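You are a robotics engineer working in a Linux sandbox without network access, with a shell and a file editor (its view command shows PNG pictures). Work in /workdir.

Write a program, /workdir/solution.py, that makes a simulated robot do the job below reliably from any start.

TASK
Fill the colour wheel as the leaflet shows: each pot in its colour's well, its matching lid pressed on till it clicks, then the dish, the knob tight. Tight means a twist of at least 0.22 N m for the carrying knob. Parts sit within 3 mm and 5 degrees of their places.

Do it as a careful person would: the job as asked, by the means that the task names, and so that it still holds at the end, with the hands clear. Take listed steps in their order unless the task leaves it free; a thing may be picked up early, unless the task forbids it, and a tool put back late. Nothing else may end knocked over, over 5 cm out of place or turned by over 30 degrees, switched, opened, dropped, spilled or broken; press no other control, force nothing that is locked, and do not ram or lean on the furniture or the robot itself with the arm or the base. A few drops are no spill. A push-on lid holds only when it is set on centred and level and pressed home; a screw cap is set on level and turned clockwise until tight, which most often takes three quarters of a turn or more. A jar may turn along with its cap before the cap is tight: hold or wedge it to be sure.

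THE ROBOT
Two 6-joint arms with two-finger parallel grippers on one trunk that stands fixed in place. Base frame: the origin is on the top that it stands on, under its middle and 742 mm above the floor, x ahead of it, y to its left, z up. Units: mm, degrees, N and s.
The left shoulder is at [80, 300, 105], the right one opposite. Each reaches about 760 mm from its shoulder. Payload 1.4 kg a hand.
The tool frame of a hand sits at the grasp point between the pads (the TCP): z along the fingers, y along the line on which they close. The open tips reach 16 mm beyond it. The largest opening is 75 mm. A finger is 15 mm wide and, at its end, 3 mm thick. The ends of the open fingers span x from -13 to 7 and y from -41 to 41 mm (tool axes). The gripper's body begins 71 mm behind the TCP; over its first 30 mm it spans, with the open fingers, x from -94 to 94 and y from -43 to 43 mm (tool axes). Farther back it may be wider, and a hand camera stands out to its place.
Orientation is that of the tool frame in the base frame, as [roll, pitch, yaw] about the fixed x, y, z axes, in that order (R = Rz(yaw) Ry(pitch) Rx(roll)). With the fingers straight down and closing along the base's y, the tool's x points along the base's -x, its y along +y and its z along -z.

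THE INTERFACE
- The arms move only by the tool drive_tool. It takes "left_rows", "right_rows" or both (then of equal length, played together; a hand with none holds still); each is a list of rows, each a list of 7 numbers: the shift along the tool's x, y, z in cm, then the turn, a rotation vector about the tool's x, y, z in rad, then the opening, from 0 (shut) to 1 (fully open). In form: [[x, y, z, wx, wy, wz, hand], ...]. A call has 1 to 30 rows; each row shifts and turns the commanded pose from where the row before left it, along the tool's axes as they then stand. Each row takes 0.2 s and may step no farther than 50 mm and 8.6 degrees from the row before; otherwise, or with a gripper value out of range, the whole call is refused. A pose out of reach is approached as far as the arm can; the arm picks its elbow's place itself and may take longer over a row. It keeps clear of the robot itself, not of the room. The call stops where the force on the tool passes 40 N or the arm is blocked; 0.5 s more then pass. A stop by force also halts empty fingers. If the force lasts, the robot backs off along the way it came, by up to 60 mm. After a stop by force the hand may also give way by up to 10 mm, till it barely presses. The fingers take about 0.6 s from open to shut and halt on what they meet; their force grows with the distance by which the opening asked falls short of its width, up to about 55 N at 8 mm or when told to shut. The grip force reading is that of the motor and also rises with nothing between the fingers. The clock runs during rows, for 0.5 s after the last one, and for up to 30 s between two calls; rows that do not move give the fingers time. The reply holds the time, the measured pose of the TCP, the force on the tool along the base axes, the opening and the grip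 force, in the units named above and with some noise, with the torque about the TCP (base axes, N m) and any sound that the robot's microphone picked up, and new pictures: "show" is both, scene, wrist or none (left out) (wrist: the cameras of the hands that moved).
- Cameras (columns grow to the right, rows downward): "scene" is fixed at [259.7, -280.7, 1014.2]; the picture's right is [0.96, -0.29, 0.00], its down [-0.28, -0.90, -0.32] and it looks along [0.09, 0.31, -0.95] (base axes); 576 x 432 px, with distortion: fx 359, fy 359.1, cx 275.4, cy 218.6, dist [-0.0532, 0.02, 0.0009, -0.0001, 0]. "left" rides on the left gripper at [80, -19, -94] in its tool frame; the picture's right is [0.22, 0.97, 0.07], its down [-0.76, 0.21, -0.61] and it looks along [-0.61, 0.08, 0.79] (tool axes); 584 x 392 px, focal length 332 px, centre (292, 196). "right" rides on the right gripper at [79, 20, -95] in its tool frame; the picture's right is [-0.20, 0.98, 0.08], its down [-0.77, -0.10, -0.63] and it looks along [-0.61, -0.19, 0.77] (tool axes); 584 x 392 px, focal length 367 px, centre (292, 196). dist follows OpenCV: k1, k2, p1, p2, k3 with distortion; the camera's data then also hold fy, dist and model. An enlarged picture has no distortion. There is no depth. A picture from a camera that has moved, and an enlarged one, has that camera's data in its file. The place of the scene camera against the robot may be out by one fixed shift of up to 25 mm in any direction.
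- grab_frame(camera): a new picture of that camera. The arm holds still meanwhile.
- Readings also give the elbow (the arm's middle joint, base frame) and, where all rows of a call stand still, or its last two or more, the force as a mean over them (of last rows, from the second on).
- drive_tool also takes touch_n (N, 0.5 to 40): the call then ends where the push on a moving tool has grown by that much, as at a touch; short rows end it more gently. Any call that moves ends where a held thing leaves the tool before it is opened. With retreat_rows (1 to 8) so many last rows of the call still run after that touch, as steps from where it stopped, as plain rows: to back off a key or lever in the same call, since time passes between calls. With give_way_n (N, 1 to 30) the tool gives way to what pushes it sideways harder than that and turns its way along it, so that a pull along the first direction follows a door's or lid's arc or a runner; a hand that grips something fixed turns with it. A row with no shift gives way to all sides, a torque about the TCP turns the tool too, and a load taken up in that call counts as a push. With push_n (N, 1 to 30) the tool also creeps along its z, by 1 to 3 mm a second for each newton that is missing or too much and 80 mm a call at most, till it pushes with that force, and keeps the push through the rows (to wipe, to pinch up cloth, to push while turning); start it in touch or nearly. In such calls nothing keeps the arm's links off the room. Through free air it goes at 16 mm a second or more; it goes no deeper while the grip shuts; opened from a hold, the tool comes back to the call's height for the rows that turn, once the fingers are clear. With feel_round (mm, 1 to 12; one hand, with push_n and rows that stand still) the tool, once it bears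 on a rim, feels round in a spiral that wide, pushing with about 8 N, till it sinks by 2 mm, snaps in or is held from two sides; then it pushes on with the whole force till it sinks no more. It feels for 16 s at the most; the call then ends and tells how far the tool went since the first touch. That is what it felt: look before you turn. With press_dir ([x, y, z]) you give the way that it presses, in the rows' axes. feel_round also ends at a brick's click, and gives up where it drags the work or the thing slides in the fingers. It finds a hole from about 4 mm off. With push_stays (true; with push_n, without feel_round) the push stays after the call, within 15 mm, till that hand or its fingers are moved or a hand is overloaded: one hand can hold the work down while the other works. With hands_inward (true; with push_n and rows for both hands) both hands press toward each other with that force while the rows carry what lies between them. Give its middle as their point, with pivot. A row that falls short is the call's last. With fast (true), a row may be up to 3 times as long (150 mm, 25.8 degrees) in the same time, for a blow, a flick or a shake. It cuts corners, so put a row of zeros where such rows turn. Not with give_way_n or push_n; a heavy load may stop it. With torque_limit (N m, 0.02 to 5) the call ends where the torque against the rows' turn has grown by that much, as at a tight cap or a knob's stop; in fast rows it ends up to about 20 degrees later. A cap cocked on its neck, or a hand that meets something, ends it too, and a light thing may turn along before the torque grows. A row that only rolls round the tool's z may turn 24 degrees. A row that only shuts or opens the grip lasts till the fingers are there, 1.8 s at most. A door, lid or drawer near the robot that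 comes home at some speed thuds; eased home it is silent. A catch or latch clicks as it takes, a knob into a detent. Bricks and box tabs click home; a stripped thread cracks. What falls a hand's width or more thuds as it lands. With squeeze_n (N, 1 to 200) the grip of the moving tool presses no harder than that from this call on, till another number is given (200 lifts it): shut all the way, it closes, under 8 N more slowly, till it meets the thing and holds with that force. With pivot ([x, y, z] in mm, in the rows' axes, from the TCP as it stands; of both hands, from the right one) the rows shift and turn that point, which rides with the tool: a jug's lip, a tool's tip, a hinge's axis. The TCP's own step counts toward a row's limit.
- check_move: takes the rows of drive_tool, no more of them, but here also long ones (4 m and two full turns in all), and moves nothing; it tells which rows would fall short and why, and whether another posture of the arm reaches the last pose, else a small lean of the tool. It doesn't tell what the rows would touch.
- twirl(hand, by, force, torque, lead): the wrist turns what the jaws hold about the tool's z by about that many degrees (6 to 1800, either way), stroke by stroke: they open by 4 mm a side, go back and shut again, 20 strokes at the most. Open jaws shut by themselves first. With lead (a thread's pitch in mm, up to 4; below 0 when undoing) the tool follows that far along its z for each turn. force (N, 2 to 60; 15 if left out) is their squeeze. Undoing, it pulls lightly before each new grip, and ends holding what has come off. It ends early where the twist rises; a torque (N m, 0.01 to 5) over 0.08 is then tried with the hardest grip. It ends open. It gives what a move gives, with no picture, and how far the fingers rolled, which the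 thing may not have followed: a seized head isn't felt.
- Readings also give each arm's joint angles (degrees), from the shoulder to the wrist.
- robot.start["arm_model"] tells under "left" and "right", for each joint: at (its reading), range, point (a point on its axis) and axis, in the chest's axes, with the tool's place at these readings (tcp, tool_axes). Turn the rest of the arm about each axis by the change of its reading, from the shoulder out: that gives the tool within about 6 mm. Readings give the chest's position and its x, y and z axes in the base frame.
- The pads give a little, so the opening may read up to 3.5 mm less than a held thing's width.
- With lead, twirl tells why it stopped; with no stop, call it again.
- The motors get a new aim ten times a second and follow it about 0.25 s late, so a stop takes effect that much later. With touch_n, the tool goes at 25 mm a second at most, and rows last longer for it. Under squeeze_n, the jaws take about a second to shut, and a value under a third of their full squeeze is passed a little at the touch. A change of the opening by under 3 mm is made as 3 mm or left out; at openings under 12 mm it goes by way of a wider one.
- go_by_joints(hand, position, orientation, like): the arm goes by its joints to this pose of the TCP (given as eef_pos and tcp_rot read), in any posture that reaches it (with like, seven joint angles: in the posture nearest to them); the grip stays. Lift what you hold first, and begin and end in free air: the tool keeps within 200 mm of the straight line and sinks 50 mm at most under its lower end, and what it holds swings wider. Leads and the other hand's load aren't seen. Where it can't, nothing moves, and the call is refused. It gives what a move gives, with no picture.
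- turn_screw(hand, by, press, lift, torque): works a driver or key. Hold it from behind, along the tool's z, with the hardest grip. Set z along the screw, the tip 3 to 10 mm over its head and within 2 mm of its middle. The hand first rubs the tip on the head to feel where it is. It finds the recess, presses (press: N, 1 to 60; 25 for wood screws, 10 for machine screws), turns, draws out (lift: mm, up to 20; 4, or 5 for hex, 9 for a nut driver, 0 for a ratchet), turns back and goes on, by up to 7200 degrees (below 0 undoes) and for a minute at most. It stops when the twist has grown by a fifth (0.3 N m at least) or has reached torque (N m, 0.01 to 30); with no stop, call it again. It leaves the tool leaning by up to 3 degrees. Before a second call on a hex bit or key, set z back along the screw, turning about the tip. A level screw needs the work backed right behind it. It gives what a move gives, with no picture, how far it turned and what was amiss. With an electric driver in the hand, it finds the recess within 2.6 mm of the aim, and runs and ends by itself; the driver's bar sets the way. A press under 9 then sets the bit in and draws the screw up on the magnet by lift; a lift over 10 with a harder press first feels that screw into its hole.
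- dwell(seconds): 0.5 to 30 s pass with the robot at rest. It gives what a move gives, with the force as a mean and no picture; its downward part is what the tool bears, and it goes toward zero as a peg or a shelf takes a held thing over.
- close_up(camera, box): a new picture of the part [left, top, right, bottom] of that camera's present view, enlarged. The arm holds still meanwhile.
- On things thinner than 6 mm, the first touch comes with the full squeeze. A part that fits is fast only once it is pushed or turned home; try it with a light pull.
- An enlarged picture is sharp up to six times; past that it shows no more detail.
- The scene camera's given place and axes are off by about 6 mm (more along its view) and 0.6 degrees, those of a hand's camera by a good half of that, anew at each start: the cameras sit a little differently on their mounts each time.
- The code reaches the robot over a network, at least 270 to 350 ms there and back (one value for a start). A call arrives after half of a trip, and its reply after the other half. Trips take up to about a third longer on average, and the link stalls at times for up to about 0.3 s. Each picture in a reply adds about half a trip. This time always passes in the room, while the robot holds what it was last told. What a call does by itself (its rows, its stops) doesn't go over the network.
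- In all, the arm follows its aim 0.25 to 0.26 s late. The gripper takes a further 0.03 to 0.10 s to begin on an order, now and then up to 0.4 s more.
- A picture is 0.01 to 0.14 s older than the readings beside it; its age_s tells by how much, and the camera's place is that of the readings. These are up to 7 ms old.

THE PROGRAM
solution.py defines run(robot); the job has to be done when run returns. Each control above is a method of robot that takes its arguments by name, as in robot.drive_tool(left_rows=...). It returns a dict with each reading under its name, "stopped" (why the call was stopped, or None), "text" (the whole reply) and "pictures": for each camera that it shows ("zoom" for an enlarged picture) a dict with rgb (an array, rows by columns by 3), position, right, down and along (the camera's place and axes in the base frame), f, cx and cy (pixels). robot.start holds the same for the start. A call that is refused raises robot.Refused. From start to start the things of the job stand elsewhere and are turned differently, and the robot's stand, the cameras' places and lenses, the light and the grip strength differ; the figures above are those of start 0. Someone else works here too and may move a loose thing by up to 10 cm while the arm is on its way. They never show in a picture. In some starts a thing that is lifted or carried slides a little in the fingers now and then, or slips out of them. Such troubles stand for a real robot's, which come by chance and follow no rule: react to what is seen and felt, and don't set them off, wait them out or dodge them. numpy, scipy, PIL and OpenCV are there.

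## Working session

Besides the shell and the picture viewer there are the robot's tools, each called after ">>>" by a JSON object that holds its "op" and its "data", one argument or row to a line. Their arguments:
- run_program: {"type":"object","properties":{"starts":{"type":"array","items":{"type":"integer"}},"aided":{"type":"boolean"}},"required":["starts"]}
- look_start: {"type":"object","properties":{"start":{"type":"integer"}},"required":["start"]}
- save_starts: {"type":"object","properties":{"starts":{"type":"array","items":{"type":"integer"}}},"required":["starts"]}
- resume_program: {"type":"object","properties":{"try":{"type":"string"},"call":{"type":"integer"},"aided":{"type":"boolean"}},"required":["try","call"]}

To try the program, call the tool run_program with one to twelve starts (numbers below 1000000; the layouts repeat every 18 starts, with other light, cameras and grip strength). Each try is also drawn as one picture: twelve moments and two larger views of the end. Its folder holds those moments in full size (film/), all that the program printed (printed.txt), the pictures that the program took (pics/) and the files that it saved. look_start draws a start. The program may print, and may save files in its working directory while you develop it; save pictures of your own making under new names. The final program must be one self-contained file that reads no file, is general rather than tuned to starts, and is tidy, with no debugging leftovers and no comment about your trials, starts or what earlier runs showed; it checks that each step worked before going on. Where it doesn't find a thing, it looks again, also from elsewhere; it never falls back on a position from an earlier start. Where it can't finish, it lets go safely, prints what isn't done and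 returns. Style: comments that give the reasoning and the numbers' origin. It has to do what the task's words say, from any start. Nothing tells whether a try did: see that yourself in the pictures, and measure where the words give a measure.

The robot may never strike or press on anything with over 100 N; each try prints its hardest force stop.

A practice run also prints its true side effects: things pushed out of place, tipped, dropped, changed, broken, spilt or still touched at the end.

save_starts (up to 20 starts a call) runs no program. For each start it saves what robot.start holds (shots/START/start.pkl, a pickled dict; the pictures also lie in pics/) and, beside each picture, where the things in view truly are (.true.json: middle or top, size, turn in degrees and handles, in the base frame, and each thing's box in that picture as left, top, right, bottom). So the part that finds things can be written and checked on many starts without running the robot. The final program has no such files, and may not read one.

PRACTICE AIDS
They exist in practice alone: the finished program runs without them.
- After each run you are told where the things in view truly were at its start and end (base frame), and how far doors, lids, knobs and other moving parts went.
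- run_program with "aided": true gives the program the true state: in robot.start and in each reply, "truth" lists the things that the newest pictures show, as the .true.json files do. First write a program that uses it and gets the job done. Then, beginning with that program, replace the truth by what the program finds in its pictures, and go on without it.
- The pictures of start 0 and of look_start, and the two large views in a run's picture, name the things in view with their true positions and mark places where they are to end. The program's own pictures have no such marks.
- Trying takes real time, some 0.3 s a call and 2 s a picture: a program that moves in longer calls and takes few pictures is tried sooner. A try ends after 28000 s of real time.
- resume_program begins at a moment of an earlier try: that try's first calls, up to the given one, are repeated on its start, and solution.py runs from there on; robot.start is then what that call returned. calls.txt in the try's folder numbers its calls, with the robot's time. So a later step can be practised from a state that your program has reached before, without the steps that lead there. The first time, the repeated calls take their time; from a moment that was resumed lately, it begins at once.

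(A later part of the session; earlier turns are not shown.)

```bash
cd /workdir && sed -n 900,1280p solution.py
```

```text
    return met / (seen + 12)


class Scene:
    def __init__(self, arms):
        self.arms = arms
        self.wheel = wheel = Wheel("wheel")
        wheel.pose, wheel.home = np.eye(4), True
        self.pots = [Pot(f"{colour} pot", tint, wheel, well + Wheel.WELL_FLOOR * Z)
                     for colour, tint, well in zip(COLOURS, TINTS, Wheel.WELLS)]
        self.lids = [Lid(f"{colour} lid", pot.tint, pot, 30.2 * Z) for colour, pot in zip(COLOURS, self.pots)]
        self.dish = Dish("dish", 3 * WHITE, wheel, Wheel.COLLAR * Z)
        self.knob = Knob("knob", BROWN - 0.45 * WHITE, self.dish, 23.4 * Z)
        self.parts = [*self.pots, *self.lids, self.dish, self.knob]
        self.sightings = []
        self.wheel_missing = False  # whether the last look for it failed
        self.blocked = []  # spots on the mat that turned out not to be free
        self.chance = np.random.default_rng(0)
        self.mat = np.eye(4)
        self.mat_half = np.array([180.0, 370])
        self.wall = 410.0
        # The robot's base frame. Until the wheel is seen, the origin is the middle of the arms' reach.
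        self.stand = shift(-450 * X)
        for arm in arms:
            arm.foot = self.stand @ arm.mount

    def standing_about(self, but=()):
        return [thing for thing in (self.wheel, *self.parts) if thing.pose is not None and thing not in but]

    def unblocked(self, view, thing, pose):
        """The view with whatever stands between the camera and this thing masked out."""
        if thing is self.wheel:
            return view.behind(thing.bodies(pose)[1:] + [body for other in self.standing_about([thing]) for body in other.bodies()])
        middle, bodies = thing.middle(pose), []
        for other in self.standing_about([thing]):
            local = apply(inv(other.pose), middle)
            for body, radius in zip(other.bodies(), other.solids[:, 0]):
                beneath = radius > 50 and norm(local[:2]) < radius and local[2] > 0  # the wheel's disc or the dish
                if norm(body.mean(0) - view.eye) < norm(middle - view.eye) and not beneath:
                    bodies.append(body)
        return view.behind(bodies, 2)

    def other(self, arm):
        return self.arms[arm is self.arms[0]]

    def measure(self, thing, view, pose, spread, reach):
        """A thing's pose as this view has it, fitted from a guess, and how convincing it is."""
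        view = self.unblocked(view, thing, pose)
        pose, met, seen = fit(thing.outline, [view], pose, spread, reach)
        return pose, convincing(met, seen) - self.off_colour(thing, view, pose)

    def off_colour(self, thing, view, pose):
        """A mark-down for a colour that is not the thing's own, or comes nearer to that of another."""
        if thing is self.dish:
            return 0.15  # having no colour, it finds false edges more easily
        colours = view.colours(apply(pose, thing.skin(apply(inv(pose), view.eye))))
        if not len(colours):
            return 0.2 * thing.fallen
        colour = np.median(colours, 0)
        if thing is self.knob:
            # It keeps within 14 degrees of brown, at a saturation of 0.12 to 0.30.
            return max(angle(chroma(colour), BROWN) - 14, 0) / 50 + 2 * max(abs(saturation(colour) - 0.21) - 0.09, 0)
        apart = angle(chroma(colour), np.array([thing.tint] + [pot.tint for pot in self.pots]))
        return max(apart[0] - apart.min(), apart[0] - 20) / 50

    def in_sight(self, thing, view, pose):
        """What shows of the outline of the wheel or of a thing on it."""
        outline = thing.outline(apply(inv(pose), view.eye))
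        points = apply(pose, outline["at"])
        proud = apply(inv(self.wheel.pose), points)[:, 2] > Wheel.FACE * thing.scale - 0.5
        return outline[proud & self.unblocked(view, thing, pose).sees(points)]

    def measure_together(self, things, view, spread, reach):
        """The pose of the first of these things, by all of them as one body, and how convincing it is."""
        pose = things[0].pose
        outline = np.concatenate([carried(inv(pose) @ thing.pose, self.in_sight(thing, view, thing.pose)) for thing in things])
        pose, met, seen = fit(lambda eye: outline, [view], pose, spread, reach)
        return pose, convincing(met, seen)

    def move_wheel(self, pose):
        """What is on the wheel goes with it."""
        change = pose @ inv(self.wheel.pose)
        for thing in [self.wheel] + [part for part in self.parts if part.home]:
            thing.pose = change @ thing.pose

    # --- Calibration ---

    def sight_wheel(self, view, extent, turns=(0,)):
        """The wheel's pose as this view has it, sought within extent of the known one, or None.

        A wrist that is 8 degrees out makes it seem 50 mm higher or lower.
        """
        for rise in (rise for rise in (0, 25, -25, 50, -50, 75, -75) if abs(rise) < extent):
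            pose = self.wheel.spot(view, shift(rise * Z) @ self.wheel.pose, extent, turns)
            for _ in range(2):
                pose, met, seen = fit(self.wheel.outline, [self.unblocked(view, self.wheel, pose)], pose, [20] * 3 + [5] * 3, 10)
            if met > 100 and convincing(met, seen) > 0.6:
                return pose
        return None

    def add_sighting(self, view, pose):
        outline = self.wheel.outline(view.eye)[::2]
        at, pixels, normal, found = self.unblocked(view, self.wheel, pose).find(outline, pose, 0.8)
        good = found & (norm(pixels - view.pixels(apply(pose, at))) < 1)
        self.sightings.append((view, at[good] / self.wheel.scale, pixels[good], normal[good]))

    def calibrate(self):
        """Fits the joints' offsets, the feet, the cameras' seats and the kit's size to the sightings."""
        arm_doubt = np.r_[0.1, [2.5] * 5, [6] * 3, [1.5] * 3, [0.4] * 3, [0.35] * 3]
        doubt = np.r_[0.03, [40] * 3, 1, 1, 8, arm_doubt, arm_doubt]

        def misses(guess):
            values = guess * doubt
            for thing in (self.wheel, *self.parts):
                thing.scale = 1 + values[0]
            for arm, (offsets, foot, camera) in zip(self.arms, values[7:].reshape(2, 3, 6)):
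                arm.offsets, arm.camera = offsets, nudge(np.eye(4), camera) @ arm.bracket
                arm.foot = nudge(nudge(self.stand, values[1:7]) @ arm.mount, foot)
                views = [sighting[0] for sighting in self.sightings if sighting[0].arm is arm]
                for view, tool in zip(views, arm.pose(np.array([view.q for view in views] + [arm.q]))):
                    view.pose = tool @ arm.camera
            # A picture's edges share the joints' play, so each counts as if it were 8 px out.
            return np.concatenate([guess] + [((view.pixels(at * self.wheel.scale) - pixels) * normal).sum(1) / 8
                                             for view, at, pixels, normal in self.sightings])

        misses(least_squares(misses, 0 * doubt, ftol=1e-4).x)  # leaves the best guess in force

    def learn_colours(self, views):
        """Takes each camera's colour cast from the wheel's white middle, and the hues from its sectors."""
        def colour(views, points):
            points = (points + Wheel.FACE * Z) * self.wheel.scale
            views = [self.unblocked(view, self.wheel, self.wheel.pose) for view in views]
            return np.median(np.concatenate([view.colours(points) for view in views]), 0)

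        for arm in self.arms:
            own = [view for view in views if view.arm is arm]
            white = colour(own, 21 * AROUND)
            arm.balance = white.mean() / white
            for view in own:
                view.rgb *= arm.balance
        for pot, lid, well in zip(self.pots, self.lids, Wheel.WELLS):
            pot.tint = lid.tint = unit(chroma(colour(views, 0.6 * well + 6 * AROUND)))

    # --- The mat and the wall ---

    def measure_room(self, views):
        """Finds the mat's sides, where dark turns to light, and the foot of the wall on the left."""
        views = [view.behind(self.wheel.bodies()) for view in views]

        def steps(yaw, ranges, half_length, height):
            """The median step in log brightness across each line that lies square to this heading."""
            points = apply(turn(Z, yaw), plan_grid(ranges, np.arange(-half_length, half_length, 6), height))
            rises = []
            for view in views:
                pixels = view.pixels(points)
                good = (sample(view.clear, pixels) > 0.9) & (angle(view.eye - points, Z) < 62)
                rise = gaussian_filter1d(np.log(sample(view.rgb, pixels)[..., 0] + 10), 3, axis=0, order=1, mode="nearest")
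                rises.append(np.ma.array(rise, mask=~minimum_filter1d(good, 11, axis=0)))
            rises = np.ma.concatenate(rises, 1)
            return np.ma.median(rises, 1).filled(0) * (rises.count(1) > 12)

        for k, (ranges, half_length) in enumerate([(np.arange(150.0, 215), 330), (np.arange(330.0, 440), 160)]):
            strength = sum(np.sqrt(steps(90 * k + yaw, ranges, half_length, 0).clip(0)) for yaw in (0, 180))
            if strength.max() < 0.1:
                return False
            self.mat_half[k] = ranges[strength.argmax()]
        # The wall brightens where it rises from the gap behind the table; by touch, it is 2 to 8 farther.
        # A wall that doesn't show is taken to begin right behind the mat.
        ranges = self.mat_half[1] + np.arange(20, 120)
        strength = steps(90, ranges, 200, TABLE)
        peaks = (strength == maximum_filter1d(strength, 7)) & (strength > 0.5 * strength.max())
        self.wall = ranges[peaks.argmax()] + 2
        return True

    def off_mat(self, points):
        return box_distance(abs(apply(inv(self.mat), points)[..., :2]) - self.mat_half)

    def clearance(self, centres, radii, but=(), more=()):
        """The least gap between these balls and the room, the things and more cylinders."""
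        on_mat = apply(inv(self.mat), centres)
        x, y, z = np.moveaxis(on_mat, -1, 0)
        # Fingertips have to come within 3 mm of the floor, so it is counted 6 farther off.
        floor = 6 + np.minimum(z - TABLE, box_distance(abs(on_mat + 50 * Z) - [*self.mat_half, 50]))
        # The leaflet stands behind the mat and leans back by over 25 degrees.
        leaflet = 0.9 * (self.mat_half[0] + 15 - x) + 0.42 * z
        # The scene camera shows a counter, 160 higher than the table, 70 past the mat's far right corner.
        counter = box_distance(np.stack([100 - x, y + self.mat_half[1] + 50, z - 175], -1))
        gaps = np.min([floor, leaflet, counter, self.wall - y], 0)
        cylinders = [(thing.pose, *solid) for thing in self.standing_about(but) for solid in thing.solids]
        cylinders += [(self.stand, 60, 0, 1000), *more] + [part for arm in self.arms for part in arm.stump()]
        for pose, radius, low, high in cylinders:
            near = norm(centres - pose[:3, 3]) < radii + np.hypot(radius, max(high, -low)) + 50
            gaps[near] = np.minimum(gaps[near], cylinder_distance(apply(inv(pose), centres[near]), radius, low, high))
        return (gaps - radii).min(-1)

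    def room(self, arm, q, width=None, but=()):
        """The clearance of an arm in these postures while the other is at its station.

        With a width it is that of the bare hand so far open, else of the hand as it is.
        """
        other = self.other(arm)
        centres, radii = arm.balls(q, width or max(arm.width, arm.opening), width is None)
        gaps = cylinder_distance(apply(inv(arm.foot @ links(q)[0]), centres), 44, -40, UPPER_ARM) - radii
        upper_arm = gaps[..., :-len(FOREARM_BALLS)].min(-1)
        return np.minimum(upper_arm, self.clearance(centres, radii, but, other.limbs(other.station)))

    # --- Finding loose things ---

    def in_dish(self, thing, spots):
        """Whether a thing, at these spots, would have fallen into the dish."""
        possible = thing.fallen and self.dish in self.standing_about([thing])
        return possible and norm((spots - self.dish.middle())[..., :2]) < self.dish.radius - 10

    def rests(self, thing, spot):
        """The ways that a thing can rest about this spot, as (pose, spread, handicap)."""
        def posed(height, axis):
            return standing(np.r_[spot[:2], height], axis) @ shift(-thing.height / 2 * Z)

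        ways = []
        if thing.fallen:
            axes = [Z] + [-Z] * (not isinstance(thing, Cap)) + [axis + rise * Z for rise in (2, 0.7, 0) for axis in AROUND[::6]]
            if self.in_dish(thing, spot):
                # It rests between the dish's floor, 4 up, and the ribs' tops, 10 up; shadows there spoil its outline.
                height = self.dish.pose[2, 3] + 7 + (thing.radius + thing.height / 2) / 2
                return [(posed(height, axis), [15, 15, 2.5, 15, 15, 15], -0.05) for axis in axes]
            ways += [(posed(spot[2], axis), [15] * 6, 0.1) for axis in axes]
        if norm(spot[:2] - self.wheel.pose[:2, 3]) < self.wheel.radius:
            return ways
        beyond = self.off_mat(spot)
        floors = [0.0] * int(beyond < 15) + [TABLE] * int(beyond > thing.radius - 15)
        ways += [(posed(floor + thing.height / 2, Z), [15, 15, 1.5, 0.5, 0.5, 1], 0) for floor in floors]
        if -12 < beyond < thing.radius + 20:
            # Over the mat's edge it leans by 17 to 29 degrees, with its rim on the table.
            outward = unit(np.array([self.off_mat(spot + way) - beyond for way in np.eye(3)]))
            ways.append((posed(TABLE + 0.37 * thing.radius + 0.46 * thing.height, Z + 0.4 * outward), [15, 15, 2, 5, 5, 1], 0.02))
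        if isinstance(thing, (Pot, Knob)):
            ways += [(posed(floor + thing.radius, axis), [15, 15, 2, 2, 2, 30], 0.06) for floor in floors for axis in AROUND[::6]]
        return ways

    def reading(self, thing, views, spot):
        """The merit and pose of the way to rest at this spot that the nearest views agree on best."""
        about, rim = shift(spot - thing.height / 2 * Z), spot + thing.radius * AROUND
        views = [self.unblocked(view, thing, about) for view in views if view.sees(rim).mean() > 0.5]
        views = sorted(views, key=lambda view: norm(view.eye - spot) / (0.01 + view.sees(rim).mean()))[:4]
        best, fits = 0, [(0, about)]
        for k, view in enumerate(views):
            if k > 1 and best > SURE + 0.15:
                break
            for pose, spread, handicap in self.rests(thing, spot):
                pose = view.slid(thing.outline(apply(inv(pose), view.eye)), pose, 12 + 0.4 * thing.radius)
                pose, met, seen = fit(thing.outline, [view], pose, spread, 8)
                merit = convincing(met, seen) - handicap - self.off_colour(thing, view, pose)
                best = max(best, merit)
                if merit > SURE - 0.15:
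                    others = [fit(thing.outline, [other], pose, [4, 4, 1.5, 1, 1, 2], 6)[1:] for other in views if other is not view]
                    fits.append((merit + sum(convincing(*counts) - handicap for counts in others), pose))
        return best, max(fits, key=lambda result: result[0])[1]

    def spots(self, thing, views):
        """The likeliest places of a thing, from plans of where the pictures show its colour."""
        far, side = self.mat_half + 30
        ground = apply(self.mat, plan_grid(np.arange(-far - 200, far, 4), np.arange(-side - 60, side + 60, 4), 14))
        grids = np.array([ground + rise * Z for rise in ((0, 15, 30, 45, 60, 75) if thing.fallen else (0,))])
        alike = self.wheel.bodies()
        if thing.fallen:
            alike = [body for other in self.standing_about() if other.tint is thing.tint for body in other.bodies()]
            alike += [self.wheel.sector(k) for k, pot in enumerate(self.pots) if pot.tint is thing.tint]
        views = [view.behind(alike) for view in views]
        likenesses = [thing.likeness(view).astype(np.float32) for view in views]
        layers = []
        for grid in grids:
            total, count = 0, 0.3
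            for view, likeness in zip(views, likenesses):
                pixels = view.pixels(grid)
                steep = np.clip((65 - angle(view.eye - grid, Z)) / 25, 0, 1)
                total = total + steep * sample(likeness, pixels)
                count = count + steep * sample(view.clear, pixels)
            near, around = (cv2.GaussianBlur(total / count, (0, 0), thing.radius / k) for k in (8, 3))
            layers.append(near - around)
        if thing.fallen:
            # It neither floats nor sticks in something else.
            gaps = self.clearance(grids[..., None, :], np.zeros(1))
            layers = np.array(layers) * (gaps > -3) * (gaps < thing.radius + 18)
        blobs = np.max(layers, 0)
        peaks = (blobs == cv2.dilate(blobs, np.ones((11, 11)))) & (blobs > 0.08)
        spots = grids[(np.argmax(layers, 0)[peaks], *np.nonzero(peaks))][np.argsort(-blobs[peaks])[:5]]
        # On its own colour it doesn't stand out.
        return [*spots, thing.middle(thing.place) + 6 * Z] if thing.fallen else spots

    def identify(self, things, views):
        """Gives those of these things that show in the views their poses, one thing to a site."""
        found = [(*self.reading(thing, views, spot), k) for k, thing in enumerate(things) for spot in self.spots(thing, views)]
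        found = [reading for reading in found if reading[0] > SURE]
        sites = [(thing.middle(), thing.width / 2) for thing in self.standing_about([self.wheel])]
        known, poses = len(sites), {}
        gains = np.zeros((len(things), known + len(found)))
        for merit, pose, k in sorted(found, key=lambda reading: -reading[0]):
            sites.append((things[k].middle(pose), things[k].radius))
            site = next(n for n, (middle, radius) in enumerate(sites) if norm(middle - sites[-1][0]) < 0.6 * (radius + things[k].radius))
            if site < len(sites) - 1:
                sites.pop()
            if site >= known and not gains[k, site]:
                gains[k, site], poses[k, site] = merit - SURE, pose
        for k, site in zip(*linear_sum_assignment(gains, maximize=True)):
            things[k].pose = poses.get((k, site))

    def refresh(self, view):
        """Measures the loose things close to the camera anew; those that have gone are lost."""
        for thing in self.standing_about([self.wheel]):
            if thing.home or norm(thing.middle() - view.eye) > 250:
                continue
            if self.unblocked(view, thing, thing.pose).sees(thing.bodies()[0]).mean() > 0.75:
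                readings = [self.reading(thing, [view], thing.middle())]
                # As a rule it rests as it did before.
                for spread, favour in (([10, 10, 2, 0.5, 0.5, 1], 0.12), ([10, 10, 2, 3, 3, 10], 0.05)):
                    pose, merit = self.measure(thing, view, thing.pose, spread, 10)
                    readings.append((merit + favour, pose))
                merit, pose = max(readings, key=lambda result: result[0])
                if merit > SURE:
                    thing.pose = thing.oriented(self.unblocked(view, thing, pose), pose)
                else:
                    thing.lose()
        self.identify([thing for thing in self.parts if thing.pose is None], [view])


# ---------------------------------------------------------------------------
# Planning: how to get somewhere, how to hold a thing and where to look from.
# ---------------------------------------------------------------------------

HOVER = 40.0  # from this far above a grasp the fingertips clear a pot by about 20
# How the fingers may slant against a thing's axis. Beyond -34 and 56 from the upright, the
# gripper's body or the camera comes down to the mat; the rest are for things that have toppled.
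PITCHES = np.array([-176, -162, -146, -132, -90, -78, -64, -48, -34, -22, -10, 0, 10, 18, 26, 34, 42, 50, 56,
                    68, 80, 90, 102, 116, 132, 136, 140, 143, 146, 166])


def shortfall(value, wanted, usual):
    """A cost that is 1 where a value falls short by the usual amount."""
    return (np.maximum(wanted - value, 0) / usual) ** 2


def raised(tool, rise):
    """Tool pose(s) drawn back upward, square to the line on which the fingers close."""
    closing = tool[..., :3, 1]
    return shift(rise * unit(Z - closing[..., 2:] * closing)) @ tool


def skirting(scene, arm, postures, veer, near_side):
    """These postures, shifted so that the load goes round the wheel: the short way, or by the robot's side.

    It enters and leaves along a spoke that veers off the nearest by so many degrees.
    """
    tools = arm.pose(postures)
    clear = scene.wheel.radius + arm.load.radius + 15
    straight = (tools @ arm.hold - scene.wheel.pose)[:, :3, 3]
    start, end = straight[0], straight[-1]
    middle = -clear * X if near_side else (start + end) / 2
    first, last = (point if norm(point[:2]) > clear else point[2] * Z + clear * spoke(heading(point) + veer * np.sign(np.cross(point, middle)[2]))
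                   for point in (start, end))
    between = np.r_[np.linspace(first, middle, 200), np.linspace(middle, last, 200)]
    between[:, :2] = unit(between[:, :2]) * np.maximum(norm(between[:, :2]), clear)[:, None]
    between[60:-60, 2] = min(start[2], end[2])
    way = np.r_[[start], between, [end]]
    way = resampled(way, norm(np.diff(way, axis=0)), np.linspace(0, 1, len(postures)))
    return arm.posture(shift(way - straight) @ tools)


def route(scene, arm, goal):
    """Postures to a goal: all joints turn evenly, and the shoulder lifts the hand over what is in the way.

    A load is carried no higher than need be, and clear of the parts that are already in place.
    """
    even = np.linspace(arm.q, goal, 41)
    bulge = np.sin(np.linspace(0, np.pi, 41))[:, None]
    courses = [skirting(scene, arm, even, veer, near_side) for veer in (10, 30, 50) for near_side in (False, True)
               if arm.load in scene.pots + scene.lids]
    courses = [course for course in courses if leeway(course).min() > 0 and course[:, 2].min() > 38]
    courses += [even + bulge * [swing, 0, 0, 0, 0, 0] for swing in (0, -12, 12, -30, 30)]
    # Close to its own foot, the arm has to unfold before the hand can turn.
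    courses += [even + bulge * ([0, 0, elbow, 60, 0, 0] - even[20] * [0, 1, 1, 1, 1, 0]) for elbow in (110, 70)]
    columns = np.r_[[0] * 20, 0:41, [40] * 20]
```

```bash
cd /workdir && sed -n 1280,1660p solution.py
```

```text
    columns = np.r_[[0] * 20, 0:41, [40] * 20]
    lifts = np.arange(21)
    ways = []
    for course in courses:
        grid = course[:, None] - 1.5 * lifts[:, None] * np.eye(6)[1]
        room = scene.room(arm, grid)
        centres, radii = arm.balls(grid, arm.width, True)
        # Below 50 mm it could meet a pot that someone has moved.
        costs = shortfall(room, 28, 4) + shortfall((centres[..., 2] - radii).min(-1), 55, 8) + 0.1 * lifts
        costs += shortfall(norm(links(grid)[3][..., :2, 3]), 110, 5)  # over its foot the swing is ill defined
        totals = [np.where(lifts == 0, 0, np.inf)]
        for column in columns:
            totals.append(minimum_filter1d(totals[-1], 3) + costs[column])
        chosen = [0]
        for total in totals[-2:0:-1]:
            chosen.insert(0, np.where(abs(lifts - chosen[0]) <= 1, total, np.inf).argmin())
        ways.append((room[columns, chosen].min() - min(room[0, 0], room[-1, 0], 15), grid[columns, chosen]))
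        if ways[-1][0] > -2:
            break
    spare, path = max(ways, key=lambda way: way[0])
    if spare < -8:
        raise Trouble("there is no free way for the arm")
    return paced(path)


def travel(scene, arm, goal):
    """Takes the other arm to its station, then this one to a posture."""
    other = scene.other(arm)
    moves = [(other, other.station)] if abs(other.q - other.station).max() > 8 else []
    for mover, posture in moves + [(arm, goal)]:
        path = route(scene, mover, posture)
        if mover.play(path)["stopped"]:
            mover.shunned.append(posture)
            mover.play(paced(np.r_[[mover.q], path[norm(path - mover.q).argmin()::-1][1:5]]))
            raise Trouble("the arm was stopped on its way")
        if abs(mover.q - posture).max() > 4:
            mover.play(paced(np.linspace(mover.q, posture)))


def grasps(thing, lean=0.0):
    """Tool poses against a thing, one for each pitch, with the fingertips at its GRIP height."""
    pitches = np.radians(PITCHES)
    tips = 4.5 * abs(np.cos(pitches)) + 6 * abs(np.sin(pitches))  # how far they reach past the PAD
    # From beyond its foot, as for a pot that lies with its mouth to the wall, 8 mm of it are enough.
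    by_foot = np.minimum(thing.solids[0, 1] + 8, thing.height - 2 - tips)
    heights = np.where(abs(PITCHES) > 125, by_foot, thing.GRIP * thing.scale + tips)
    return shift(heights[:, None] * Z) @ turn(X, lean) @ turn(Y, -PITCHES) @ DOWN @ shift(-PAD)


def awkwardness(scene, arm, thing, tools, width):
    """The cost of coming down to each of these tool poses; infinite where it can't be done."""
    q = arm.posture(np.array([raised(tools, rise) for rise in (0, 12, 25, HOVER)]))
    slack = leeway(q).min(0)
    likely = (slack > 0) & (angle(tools[..., :3, 2], -Z) < 66)
    room = np.zeros(slack.shape)
    if likely.any():
        room[likely] = scene.room(arm, q[:, likely], width, [thing]).min(0)
        room[likely] += 5 * scene.in_dish(thing, tools[likely][:, :3, 3])  # its ribs are so much lower than its rim
    _, _, elbow, _, side, roll = np.moveaxis(q.min(0), -1, 0)
    # With the elbow nearly stretched, the readings are up to 15 mm farther out than the calibration knows.
    cost = shortfall(room, 12, 3.5) + shortfall(slack, 8, 4) + shortfall(elbow, 63, 8) + (side / 40) ** 2 + (roll / 120) ** 2
    # Pressed from a steep angle, a thing twists in the fingers.
    pitch, lean = (angle(tools[..., :3, axis], Z) - 90 for axis in (0, 1))
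    cost += ((pitch - 12) / 28) ** 2 + (lean / 28) ** 2
    # The wheel's post shouldn't stand between the camera and the fingers.
    sight = apply(inv(scene.wheel.pose) @ tools, np.linspace(arm.camera[:3, 3], PAD, 8)[:5])
    cost += shortfall(cylinder_distance(sight, 0, 0, Wheel.COLLAR + 10).min(-1), 45, 18)
    # Over the wheel, the camera has to look down on its face.
    over_wheel = norm((tools - scene.wheel.pose)[..., :2, 3]) < scene.wheel.radius
    cost += over_wheel * shortfall(pitch, -5, 6)
    for posture in arm.shunned:
        cost += 8 * np.exp(-(norm(q[0] - posture) / 20) ** 2)
    return np.where(room > 1, cost, np.inf)


def best_headings(scene, arm, thing, pose, holds, width, period=0):
    """For each grasp, the cost and tool pose at the best heading round the thing's axis."""
    tools = pose @ turn(Z, np.arange(0, 360, period or 10)) @ holds[:, None]
    costs = awkwardness(scene, arm, thing, tools, width)
    if thing is scene.knob and thing.is_on(pose):
        # It has to be turned through 80 degrees at least, and a steep grasp won't carry the torque.
        costs = maximum_filter1d(costs, 9, mode="wrap") + shortfall(-angle(tools[..., :3, 2], -Z), -20, 4)
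    # Among equals, stay with what the arm is already poised for.
    costs += np.minimum(abs(arm.posture(raised(tools, HOVER)) - arm.q).max(-1) / 12, 1)
    return costs.min(1), tools[np.arange(len(holds)), costs.argmin(1)]


def free_spots(scene, thing):
    """Poses on the mat, well apart and as roomy as can be, where a thing can be stood to be taken anew."""
    far, side = scene.mat_half - thing.radius - 25
    spots = apply(scene.mat, plan_grid(np.arange(-far, far, 20), np.arange(-side, side, 20), 0)).reshape(-1, 3)
    room = np.min([norm(spots - other.pose[:3, 3]) - other.radius for other in scene.standing_about([thing])], 0)
    for spot in scene.blocked:
        room[norm(spots - spot) < 70] = 0
    poses = []
    while room.max() > thing.radius + 15 and len(poses) < 10:
        poses.append(shift(spots[room.argmax()]))
        room[norm(spots - spots[room.argmax()]) < 90] = 0
    return poses


def tipped(thing, spot, tilt):
    """The poses of a thing that touches this spot with that tilt, to all sides."""
    pose = turn(Y, tilt) @ shift(-thing.height / 2 * Z)
    lowest = np.concatenate(thing.bodies(pose))[:, 2].min()
    return spot @ turn(Z, np.arange(0, 360, 45 if tilt % 180 else 360)) @ shift(-lowest * Z) @ pose


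def plan_carry(scene, thing, holder=None, anew=False):
    """The next leg of a thing's way to its place: (arm, tool pose, pose of the thing there).

    The tool pose is that for taking it or, given the arm that holds it, for putting it down. Where no
    one grasp suits both ends, or with anew, the way leads over the mat, where either arm takes it anew.
    """
    wide, narrow = thing.width + 16, thing.width + 10
    anew = anew or (thing.fallen and isinstance(thing, Cap))  # where it fell, its way up is easily misread

    def options(pose, width, lean=0):
        rated = [best_headings(scene, arm, thing, pose, grasps(thing, lean), width) for arm in scene.arms]
        return tuple(np.concatenate(part) for part in zip(*rated))

    if not holder:
        # A thing that is taken askew rights itself between the pads, or else when it is put down.
        leans = np.array([0, -12, 12, -24, 24])
        costs, tools = map(np.array, zip(*(options(thing.pose, wide + abs(lean) / 4, lean) for lean in leans)))
        costs += (leans[:, None] / 6) ** 2
        taking, tools = costs.min(0), tools[costs.argmin(0), np.arange(costs.shape[1])]
    # For each stop and each grasp, the costs of arriving there and of leaving.
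    stops, arriving = [thing.place], [options(thing.place, narrow)[0]]
    leaving = list(arriving)
    spots = free_spots(scene, thing)
    # Stops are added until the way is cheap enough. Let go at 20 degrees, a thing drops onto its foot.
    for tilt, enough in [(None, 10), (0, 20), (20, 35), (90, 45), (180, np.inf)]:
        for k, spot in enumerate(spots * (tilt is not None)):
            for stop in tipped(thing, spot, tilt):
                stops.append(stop)
                arriving.append(options(stop, narrow)[0])
                leaving.append(arriving[1 + k] + 3 if tilt == 20 else arriving[-1])
        legs = (np.array(leaving)[:, None] + arriving).min(-1) + 4
        onward = np.r_[0, np.minimum(legs[1:, 0], 100)]
        for _ in range(2):
            onward = np.minimum(onward, (legs + onward).min(1))
        onward[0] = np.inf if anew else 0
        if holder:
            hold = inv(holder.hold)[None]
            costs, tools = zip(*(best_headings(scene, holder, thing, stop, hold, narrow, thing.PERIOD) for stop in stops))
            totals = np.array(costs) + onward[:, None]
        else:
            totals = taking + arriving + onward[:, None]
        if totals.min() < enough:
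            break
    if np.isinf(totals.min()):
        if not holder:
            thing.lose()  # it may have been misread
        raise Trouble(f"the {thing.name} is out of the hands' reach")
    stop, choice = np.unravel_index(totals.argmin(), totals.shape)
    if holder:
        return holder, tools[stop][0], stops[stop]
    return scene.arms[choice // len(PITCHES)], tools[choice], stops[stop]


def lookouts(scene, arm, points):
    """Free postures over the mat, drawn at random, and how well each shows each point (0 to 1)."""
    postures = scene.chance.uniform([-85, -25, 60, 50, -25, -105], [85, 42, 125, 82, 25, 105], (4000, 6))
    heights = arm.pose(postures)[:, 2, 3]
    postures = postures[(heights > 125) & (heights < 270)]
    postures = postures[scene.room(arm, postures) > 40]
    cameras = arm.pose(postures) @ arm.camera
    blank = arm.view(arm.robot.start["pictures"][arm.side])
    shown = sample(cv2.erode(blank.clear, np.ones((41, 41))), blank.pixels(apply(blank.pose @ inv(cameras), points)))
    rays = cameras[:, None, :3, 3] - points
    return postures, shown * np.clip((62 - angle(rays, Z)) / 20, 0, 1) * np.clip((560 - norm(rays)) / 200, 0, 1)


# ---------------------------------------------------------------------------
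# Looking round.
# ---------------------------------------------------------------------------


def first_sighting(scene, arm):
    """Swings the arm inward, its fingers 200 mm above the table, until the wheel shows."""
    inward = -np.sign(arm.mount[1, 3])
    for swing in (30, 50, 10, 70):
        arm.play(paced(np.linspace(arm.q, [inward * swing, 0, 80, 83, 0, 0])))
        view = arm.look()
        pose = scene.sight_wheel(view, 280, range(0, 360, 5))
        if pose is not None:
            if not scene.sightings:
                scene.stand = inv(shift(pose[:3, 3]) @ turn(Z, heading(pose[:3, 0]))) @ scene.stand
            scene.add_sighting(view, pose)
            scene.calibrate()
            return view
    raise Trouble("the wheel was not found")


def study_wheel(scene, arm):
    """Views of the wheel from postures that differ as much as they can."""
    views = [first_sighting(scene, arm)]
    for _ in range(5):
        postures, shown = lookouts(scene, arm, Wheel.WELLS + Wheel.FACE * Z)
        novelty = np.min([norm((postures - view.q) * [1.5, 1.5, 1.5, 1, 1, 0.5]) for view in views], 0)
        travel(scene, arm, postures[np.argmax(novelty * (shown.mean(1) > 0.6 * shown.mean(1).max()))])
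        views.append(arm.look())
        pose = scene.sight_wheel(views[-1], 80)
        if pose is not None:
            scene.add_sighting(views[-1], pose)
            scene.calibrate()
    return views


def sweep(scene, arm, points, most):
    """Yields views until all these points have shown well, most of them twice."""
    postures, shown = lookouts(scene, arm, points)
    wanting = np.ones(len(points))
    for _ in range(most):
        gains = shown @ wanting**2
        if gains.max() < 0.012 * len(points):
            return
        travel(scene, arm, postures[gains.argmax()])
        wanting *= 1 - 0.75 * shown[gains.argmax()]
        shown[norm(postures - postures[gains.argmax()]) < 25] = 0
        yield arm.look()


def own_half(scene, arm):
    """Points on an arm's half of the mat and on the table round it."""
    far, side = scene.mat_half + 60
    points = plan_grid(np.arange(-far, far - 20, 25), np.sign(arm.mount[1, 3]) * np.arange(-25, side, 25), 10).reshape(-1, 3)
    points = apply(scene.mat, points)
    return points[norm(points - scene.wheel.pose[:3, 3]) > scene.wheel.radius]


def survey(scene):
    """Calibrates both arms, measures the mat and finds the parts."""
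    for arm in scene.arms:
        arm.play(paced(np.linspace(arm.q, PARKED)))
    views = []
    for arm in scene.arms:
        own = study_wheel(scene, arm)
        for view in sweep(scene, arm, own_half(scene, arm), 7):
            own.append(view)
            pose = scene.sight_wheel(view, 20)
            if pose is not None:
                scene.add_sighting(view, pose)
        arm.find_fingers(own)
        travel(scene, arm, PARKED)
        views += own
    scene.calibrate()
    for view in views:
        view.pose = view.arm.pose(view.q) @ view.arm.camera
    scene.learn_colours(views)
    while not scene.measure_room(views):
        if len(views) > 45:
            raise Trouble("the mat's edges were not found")
        views += [view for arm in scene.arms for view in sweep(scene, arm, own_half(scene, arm), 7)]
    scene.identify(scene.parts, views)
    for arm in scene.arms:
        missing = [part for part in scene.parts if part.pose is None]
        if missing:
            views += sweep(scene, arm, own_half(scene, arm), 7)
            scene.identify(missing, views)


def find_wheel(scene, view):
    """Brings the wheel's pose up to date from a view of it and of what is on it. Gives how far it had moved."""
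    before = level(scene.wheel.pose)
    together = [scene.wheel] + [part for part in scene.parts if part.home]
    for extent in (0, 140):
        scene.move_wheel(scene.wheel.spot(view, before, extent, range(-30, 31, 5)) if extent else before)
        fits = [scene.measure_together(together, view, [15, 15, 4, 0.6, 0.6, 2], reach) for reach in (5, 10, 20)]
        pose, merit = max(fits, key=lambda result: result[1])
        moved = norm((pose - before)[:2, 3])
        found = merit > (SURE if moved > 6 else 0.3)  # it takes less to show that it has stayed
        scene.move_wheel(pose if found else before)
        scene.wheel_missing = not found
        if found:
            return moved
    raise Trouble("the wheel is not where it was")


def sits(scene, thing, view):
    """Whether this view shows a thing in its place. It tells little along the line of sight."""
    known, thing.pose = thing.pose, thing.place
    pose, merit = scene.measure_together([thing], view, [2, 2, 2, 3, 3, 1], 5)
    thing.pose = known
    merit -= scene.off_colour(thing, scene.unblocked(view, thing, pose), pose)
    step = gap(thing.place, pose)
    across = norm(np.cross(step[:3], unit(pose[:3, 3] - view.eye)))
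    # An empty well comes up to 0.37 as a pot, a bare pot to 0.24 as a lid.
    return merit > (0.48 if thing in scene.pots else 0.33) and across < 3 and norm(step[3:5]) < 5


def inspect(scene, things):
    """Finds the wheel anew, from several sides if need be. Gives those of these things that never show in their places."""
    for arm in sorted(scene.arms, key=lambda arm: -norm(arm.q - PARKED)):
        for view in sweep(scene, arm, apply(scene.wheel.pose, Wheel.WELLS + 50 * Z), 3):
            try:
                find_wheel(scene, view)
            except Trouble:
                continue
            things = [thing for thing in things if not sits(scene, thing, view)]
            if not things:
                return things
    return things


def search(scene, thing):
    """Looks for a lost thing: first about where it was last seen, then everywhere."""
    if norm((thing.last_seen - thing.place[:3, 3])[:2]) < 50:
        thing.fallen = bool(inspect(scene, [thing]))
        if not thing.fallen:
            thing.pose = thing.place
            return
    around = plan_grid(np.arange(-100, 101, 25), np.arange(-100, 101, 25), 15).reshape(-1, 3) + thing.last_seen * [1, 1, 0]
    arms = sorted(scene.arms, key=lambda arm: abs(norm(arm.foot[:3, 3] - thing.last_seen) - 330))
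    views = []
    for arm, points, most in [(arms[0], around, 3)] + [(arm, own_half(scene, arm), 7) for arm in arms]:
        views += sweep(scene, arm, points, most)
        scene.identify([part for part in scene.parts if part.pose is None], views)
        if thing.pose is not None:
            return
    # It may have toppled, or have been taken for another thing, so all are told apart anew.
    thing.fallen = True
    loose = [part for part in scene.parts if not part.home]
    for part in loose:
        part.lose()
    scene.identify(loose, views)
    if thing.pose is None:
        raise Trouble(f"the {thing.name} was not found")


# ---------------------------------------------------------------------------
# Taking and putting. Each approach is corrected from a close look, so that only the
# last centimetres rest on the arm's readings.
# ---------------------------------------------------------------------------

ATTEMPTS = 28


def measure_hold(scene, arm, picture):
    """Finds how the load sits in the hand. Between the pads it can slide and pitch, but little else.

    As a rule it has stayed put, and the picture only refines what is known.
    """
    view = scene.unblocked(arm.view(picture, past_fingers=False), arm.load, arm.held)
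    view.pose = arm.camera
    guess = shift(-arm.hold[1, 3] * Y) @ arm.hold
    fits = [fit(arm.load.outline, [view], guess, [0.7, 0.3, 0.7, 0.3, 0.4, 0.3], 3)]
    fits += [fit(arm.load.outline, [view], nudge(guess, np.r_[0, 0, 0, pitch * Y]), [4, 0.7, 4, 2, 8, 2], reach)
             for pitch, reach in ((0, 3), (0, 10), (-12, 8), (12, 8))]
    merits = [convincing(met, seen) - 0.1 * (k > 0) for k, (_, met, seen) in enumerate(fits)]
    hold = fits[np.argmax(merits)][0]
    plain = view.sees(arm.load.bodies(hold)[0]).mean() > 0.6 or max(merits) > merits[0] + 0.25
    if plain and max(merits) > 0.35:
        arm.hold = hold


def take(scene, thing):
    """Shuts a hand on a thing, and gives its arm. The grasp is planned anew from a look just above it."""
    arm, tool, _ = plan_carry(scene, thing)
    try:
        for _ in range(4):
            travel(scene, arm, arm.posture(raised(tool, HOVER)))
            view = arm.look()
            scene.refresh(view)
            if thing.pose is None:
                raise Trouble(f"the {thing.name} is not where it was")
            arm, tool, _ = plan_carry(scene, thing)
            away = gap(arm.tool, raised(tool, HOVER))
            if arm is view.arm and norm(away[:3]) < 20 and norm(away[3:]) < 12:
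                come_down(arm, thing, tool)
                shut_on(arm, thing)
                return arm
        raise Trouble(f"the {thing.name} could not be made out")
    finally:
        arm.shunned.append(arm.posture(tool))  # if it has to be taken here again, then not like this


def come_down(arm, thing, tool):
    """Lowers the fingers round a thing, 8 mm clear of it."""
    arm.opening = thing.width + 16 + abs(angle(tool[:3, 1], thing.pose[:3, 2]) - 90) / 4
```

```bash
cd /workdir && sed -n 1660,2040p solution.py
```

```text
    arm.opening = thing.width + 16 + abs(angle(tool[:3, 1], thing.pose[:3, 2]) - 90) / 4
    arm.line(raised(tool, 28), rest=1)
    # 8 N is the least push that stands out from the joints' friction.
    stopped = arm.line(raised(tool, 24), raised(tool, 1), pace=5, touch_n=8)["stopped"]
    if not stopped or arm.tool[2, 3] < tool[2, 3] + 4:
        arm.settle(tool[:3, 3], 1.2)
    if arm.tool[2, 3] > tool[2, 3] + (4 if stopped else 6):
        raise Trouble(f"the fingers met something on the way down to the {thing.name}")


def shut_on(arm, thing):
    arm.fingers(0)
    if not -5 < arm.width - thing.width < 4:
        raise Trouble(f"the fingers missed the {thing.name}")
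    arm.load, arm.hold, arm.clicks = thing, inv(arm.tool) @ thing.pose, 0
    thing.lose()


def let_go(arm, pose):
    """Opens the fingers a little and draws them off the load, which is left in this pose."""
    thing, arm.load = arm.load, None
    thing.pose, thing.fallen = pose, False
    arm.fingers(thing.width + 10)
    top = raised(arm.tool, HOVER)
    arm.line(top)
    if norm(gap(arm.tool, top)[:3]) > 6:
        arm.line(top)
    arm.fingers(WIDEST)


def sight_load(scene, arm):
    """Measures the load and what it goes onto in one picture."""
    thing, picture = arm.load, arm.picture()
    measure_hold(scene, arm, picture)
    if thing is scene.dish and norm((arm.held - thing.place)[:2, 3]) < 50:
        return  # from here the dish hides the whole wheel
    view = arm.view(picture)
    if find_wheel(scene, view) > 25:
        raise Trouble("the wheel has been moved")
    # A pot has 1.4 mm of play in its well, and the dish 0.5 on the post.
    base = thing.base
    if base is scene.dish or (base is not scene.wheel and (arm.held - thing.place)[2, 3] > 25):
        pose, merit = scene.measure_together([base], view, [4, 4, 1, 0.6, 0.6, 1], 4)
        if merit > 0.3:
            base.pose = pose


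def rehearse(scene, thing):
    """Sights the wheel with the hand still empty, from the posture in which a thing is to be put on it."""
    arm, tool, pose = plan_carry(scene, thing)
    costs, tools = best_headings(scene, arm, thing, pose, (inv(thing.pose) @ tool)[None], thing.width + 10)
    if thing.is_on(pose) and np.isfinite(costs[0]):
        travel(scene, arm, arm.posture(shift(HOVER * Z) @ tools[0]))
        find_wheel(scene, arm.look())


def sight_past_dish(scene, arm):
    """Over the wheel the dish blinds the camera, so the last look at the wheel is from beside it."""
    view, known = arm.look(), scene.wheel.pose
    steps = np.concatenate([distance * AROUND[::2] for distance in (90, 120, 150, 180)])
    postures = arm.posture(shift(steps) @ arm.tool)
    rim = apply(known, 100 * AROUND + 40 * Z)
    shown = np.array([view.sees(rim - step).mean() for step in steps])
    costs = norm(steps) / 100 + shortfall(shown, 0.5, 0.1)
    costs += shortfall(leeway(postures), 5, 1) + shortfall(scene.room(arm, postures), 20, 3)
    arm.line(shift(steps[costs.argmin()]) @ arm.tool, rest=1, show="wrist")
    sight_load(scene, arm)
    # Such a look errs by up to 10 mm, so it counts only for as much as it shows.
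    change = gap(known, scene.wheel.pose)
    if norm(change[:2]) < 12:
        scene.move_wheel(nudge(known, shown[costs.argmin()] * change))
    arm.line(nudge(arm.held, misfit(arm, Dish.ENTRY + 25)) @ inv(arm.hold), rest=1, show="wrist")


def misfit(arm, height=0.0):
    """The step that would bring the load level and centred, this high over its place."""
    goal = arm.load.place @ shift(height * Z)
    tilting = np.degrees(np.cross(arm.held[:3, 2], goal[:3, 2]))
    return np.r_[(goal - arm.held)[:3, 3], tilting[:2], arm.load.turning(arm.held)]


def askew(arm):
    """Whether the load has tipped in the fingers, as it does when one side of it bears on a rim."""
    return norm(misfit(arm)[3:5]) > 6


def sight_line(arm):
    """The direction from the camera to the load."""
    return unit((arm.held - arm.tool @ arm.camera)[:3, 3])


def spiral(arm, attempt):
    """Where to set the load down against its place: with each attempt the aim winds farther out."""
    ahead = unit(sight_line(arm) * [1, 1, 0])
    along, across = np.sqrt(max(attempt - 1, 0) / ATTEMPTS) * spoke(137.5 * attempt)[:2] * arm.load.DOUBT
    return (arm.load.BIAS + along) * ahead + across * np.cross(Z, ahead)


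def poise(scene, arm, aim):
    """Brings the load level, just over its place and shifted by aim."""
    entry = arm.load.ENTRY * arm.load.scale
    sight_load(scene, arm)
    if norm(misfit(arm)[3:]) > 2.2 or norm(misfit(arm, entry)[:3]) > 18:
        arm.line(nudge(arm.held, misfit(arm, entry + 12)) @ inv(arm.hold), pace=5, rest=1, show="wrist")
        sight_load(scene, arm)
    for height in (6, 5, 4):
        arm.shift_by(misfit(arm, entry + height)[:3] + aim, show="wrist")
        sight_load(scene, arm)
        if norm((misfit(arm)[:3] + aim)[:2]) < 1.1:
            break


def insert(scene, arm):
    """Lowers the load lightly, and tells whether it sank into its place."""
    thing = arm.load
    for force in (4, 8):
        arm.touch_down(force, -misfit(arm)[2], show="wrist")
        sight_load(scene, arm)
        offset, ray = -misfit(arm)[:3], sight_line(arm)
        binding = 5 < offset[2] < thing.ENTRY - 7 and not askew(arm)  # part of the way down the post
        if not binding:
            break
    # A picture tells distance along the line of sight only to about 3 mm, so the height
    # is also taken where that line passes the place.
    abreast = offset[2] - ray[2] * (offset[:2] @ ray[:2]) / (ray[:2] @ ray[:2])
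    sunk = 0.7 * offset[2] + 0.3 * abreast < (thing.REST + thing.ENTRY) / 2
    return arm.clicks or (sunk and norm(offset[:2]) < 10 and not askew(arm))


def start_thread(arm):
    """The same for the knob. It sinks by a mere 2 mm, so a small turn and a light pull tell whether it is on."""
    arm.press(3, 9, swung(arm.tool, arm.held[:3, 3], -4 * np.arange(1, 8)))
    low = arm.tool[2, 3]
    # The arm itself gives by up to 4 mm. A free knob rises by 10 with each pull, once the push is taken off.
    for _ in range(2):
        arm.press(-4, 6)
        if arm.tool[2, 3] > low + 7:
            return False
    arm.press(1, 5)
    return True


def carry(scene, arm, anew=False):
    """Sets the load on its place or, if this grasp won't do for that, leaves it on a free spot."""
    thing = arm.load
    _, tool, pose = plan_carry(scene, thing, arm, anew)
    if not thing.is_on(pose):
        travel(scene, arm, arm.posture(shift(HOVER * Z) @ tool))
        arm.line(shift(12 * Z) @ tool, pace=5, touch_n=8)
        arm.touch_down(4, (arm.held - pose)[2, 3])
        if arm.held[2, 3] > pose[2, 3] + 9:
            scene.blocked.append(pose[:3, 3])
            raise Trouble(f"something is in the {thing.name}'s way on the mat")
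        return let_go(arm, level(arm.held) if angle(pose[:3, 2], Z) < 45 else arm.held)
    travel(scene, arm, arm.posture(shift(max(HOVER, thing.ENTRY + 28) * Z) @ tool))
    if thing is scene.dish:
        sight_past_dish(scene, arm)
    drifts = [np.zeros(3)]  # on the way down the arm drifts by 1 or 2 mm, much the same each time
    for attempt in range(ATTEMPTS):
        aim = spiral(arm, attempt) - np.mean(drifts, 0)
        poise(scene, arm, aim)
        above = shift(misfit(arm, thing.ENTRY + 14)[2] * Z) @ arm.tool
        if start_thread(arm) if thing is scene.knob else insert(scene, arm):
            return
        drifts.append(np.clip(-misfit(arm)[:3] - aim, -3, 3) * [1, 1, 0])
        arm.line(above, pace=4, rest=1, show="wrist")
    carry(scene, arm, anew=True)
    if thing.base is not scene.wheel and inspect(scene, [thing.base]):
        thing.base.lose()
    raise Trouble(f"the {thing.name} did not go in")


def press_home(scene, arm):
    """Such lids take up to 25 N; the robot stops at 40. One that has tipped is not pressed again."""
    for force in (30, 35):
        if not arm.clicks:
            arm.bear_down(force)
        if arm.clicks:
            return
        sight_load(scene, arm)
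        if askew(arm):
            break
    raise Trouble(f"the {arm.load.name} did not click")


def arc(scene, arm, centre, step, count):
    """Up to count postures round the knob, step degrees apart, as far as the arm can go."""
    postures = arm.posture(swung(arm.tool, centre, step * np.arange(count + 1)))
    spare = np.min([leeway(postures) - 4, postures[:, 2] - 48, scene.room(arm, postures, WIDEST, [scene.knob]) - 3], 0)
    return postures[:np.argmax(np.r_[spare < min(spare[0], 0), True])]


def tighten(scene, arm, idle):
    """Turns on by 2 degrees at a time while the knob resists. Tells whether it got tight.

    idle is the twist that is read while it turns freely. Once seated, it takes 0.024 N m more for
    each degree; 0.30 N m is the 0.22 asked for and as much as the reading wavers.
    """
    postures = arc(scene, arm, arm.held[:3, 3], -2, 25)
    slack = 0
    for before, after in zip(postures, postures[1:]):
        arm.send([before, after, after, after])
        slack = slack + 1 if arm.twist < idle + 0.08 else 0
        if arm.twist > idle + 0.30 or slack > 5:
            break
    return arm.twist > idle + 0.30


def screw(scene, arm):
    """Turns the knob down, which takes some six turns, stroke by stroke until it is tight."""
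    knob = arm.load
    grasp, height, idle = inv(arm.hold), knob.REST, [0.08]
    for _ in range(50):
        start, centre = arm.tool, arm.held[:3, 3]
        stopped = arm.play(arc(scene, arm, centre, -5, 29), torque_limit=0.2)["stopped"]
        if stopped or arm.twist > np.median(idle) + 0.12:
            if tighten(scene, arm, np.median(idle)):
                return
        else:
            idle.append(arm.twist)
        height = max(0, height + 1.25 * gap(start, arm.tool)[5] / 360)  # the pitch of an M8 thread
        knob.pose, arm.load = knob.place @ shift(height * Z), None
        arm.fingers(WIDEST)
        back = arc(scene, arm, centre, 6.5, 22)
        arm.play([*back, back[-1]], show="wrist")
        find_wheel(scene, arm.look())
        knob.pose = knob.place @ shift(height * Z)
        tool = knob.pose @ turn(Z, heading(arm.tool[:3, 1]) - heading((knob.pose @ grasp)[:3, 1])) @ grasp
        arm.line(tool, rest=1)
        arm.settle(tool[:3, 3], 2)
        shut_on(arm, knob)
        arm.hold = inv(grasp)
    raise Trouble("the knob did not get tight")


def leave(scene, arm):
    """Lets go of the load in its place, and looks whether it stays there."""
    thing = arm.load
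    thing.home = True
    let_go(arm, thing.place)
    view = arm.look()
    with suppress(Trouble):  # other views follow
        find_wheel(scene, view)
        if sits(scene, thing, view):
            return
    if inspect(scene, [thing]):
        thing.lose()
        raise Trouble(f"the {thing.name} does not sit in its place")


def square_up(scene, arm):
    """Turns the dish on the post until its ribs point at the wells. They show well only with the hand raised."""
    dish = arm.load
    for _ in range(3):
        tool = arm.tool
        leave(scene, arm)
        travel(scene, arm, arm.posture(raised(tool, HOVER)))
        view = arm.look()
        find_wheel(scene, view)
        pose, _ = scene.measure_together([dish], view, [4, 4, 2, 1, 1, 1], 5)
        turning = dish.turning(dish.oriented(view, pose))
        if abs(turning) < 2.5:  # half of the 5 degrees allowed; the view errs by about 1
            return
        come_down(arm, dish, tool)
        shut_on(arm, dish)
        arm.line(swung(arm.tool, arm.held[:3, 3], turning), rest=1)


# ---------------------------------------------------------------------------
# The job.
# ---------------------------------------------------------------------------


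def holder(scene):
    return next((arm for arm in scene.arms if arm.load), None)


def back_off(scene):
    """After a trouble: raises a hand that is down among the things, and opens it if it is empty."""
    for arm in scene.arms:
        # A knob on its thread or a lid that has clicked would lift what it sits on.
        if arm.load and (arm.clicks or (arm.load is scene.knob and arm.seated)):
            continue
        with suppress(Trouble):  # the next way is planned from wherever it gets to
            if scene.room(arm, arm.q[None])[0] < 20:
                if not arm.load:
                    arm.fingers(max(arm.width + 8, 50))
                arm.shift_by(30 * Z, pace=6)
        with suppress(Trouble):
            if not arm.load and arm.opening < WIDEST:
                arm.fingers(WIDEST)


def advance(scene, thing, anew):
    """Takes a thing on from wherever it is: home, or to a spot from which it can be taken better."""
    arm = holder(scene)
    if scene.wheel_missing and not (arm and arm.seated):
        inspect(scene, [])
    if not arm:
        if thing.pose is None:
            search(scene, thing)
        if thing in scene.pots and thing.is_on(thing.pose):
            thing.home = True
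            return
        if thing is scene.dish and not thing.is_on(thing.pose):
            rehearse(scene, thing)
        arm, anew = take(scene, thing), False
        if scene.in_dish(thing, arm.held[:3, 3]):
            scene.dish.home = False  # the fingers may have turned it
        if not arm.seated:
            arm.line(raised(arm.tool, HOVER))
            measure_hold(scene, arm, arm.picture())
    if not arm.seated:
        carry(scene, arm, anew)
    if arm.load in scene.lids:
        press_home(scene, arm)
    if arm.load is scene.dish:
        square_up(scene, arm)
    if arm.load is scene.knob:
        screw(scene, arm)
    if arm.load:
        leave(scene, arm)


def bring_home(scene, thing):
    for arm in scene.arms:
        arm.shunned = []
    failures = 0  # with the present grasp
    for _ in range(18):
        if not thing.base.home:
            bring_home(scene, thing.base)
        try:
            advance(scene, thing, anew=failures > 1)
        except Trouble as trouble:
            print(f"Trying again, as {trouble}.")
            back_off(scene)
        failures = failures + 1 if holder(scene) else 0
        if thing.home:
            return
    raise Trouble(f"the {thing.name} could not be put in its place")


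def assemble(scene):
    """The leaflet's steps. Each kind of part is looked over once more before the next covers it."""
    for things in (scene.pots, scene.lids, [scene.dish], [scene.knob]):
        for _ in range(3):
            for thing in things:
                bring_home(scene, thing)
            things = inspect(scene, things)
            for thing in things:
                thing.lose()
            if not things:
                break
        else:
            raise Trouble(f"the {things[0].name} does not stay in its place")


def clear_away(scene):
    """Puts down what is still held, and parks the arms."""
    for _ in range(3):
        try:
            arm = holder(scene)
            if arm and arm.seated:
                let_go(arm, arm.held)
            elif arm:
                carry(scene, arm, anew=True)
            return travel(scene, max(scene.arms, key=lambda arm: norm(arm.q - PARKED)), PARKED)
        except Trouble:
            back_off(scene)


def run(robot):
    scene = Scene([Arm(robot, side) for side in ("left", "right")])
    try:
        survey(scene)
        assemble(scene)
        print("The colour wheel is filled and its knob is tight.")
    except Trouble as trouble:
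        print(f"Stopped, as {trouble}. Not done: {', '.join(part.name for part in scene.parts if not part.home)}.")
    clear_away(scene)
```

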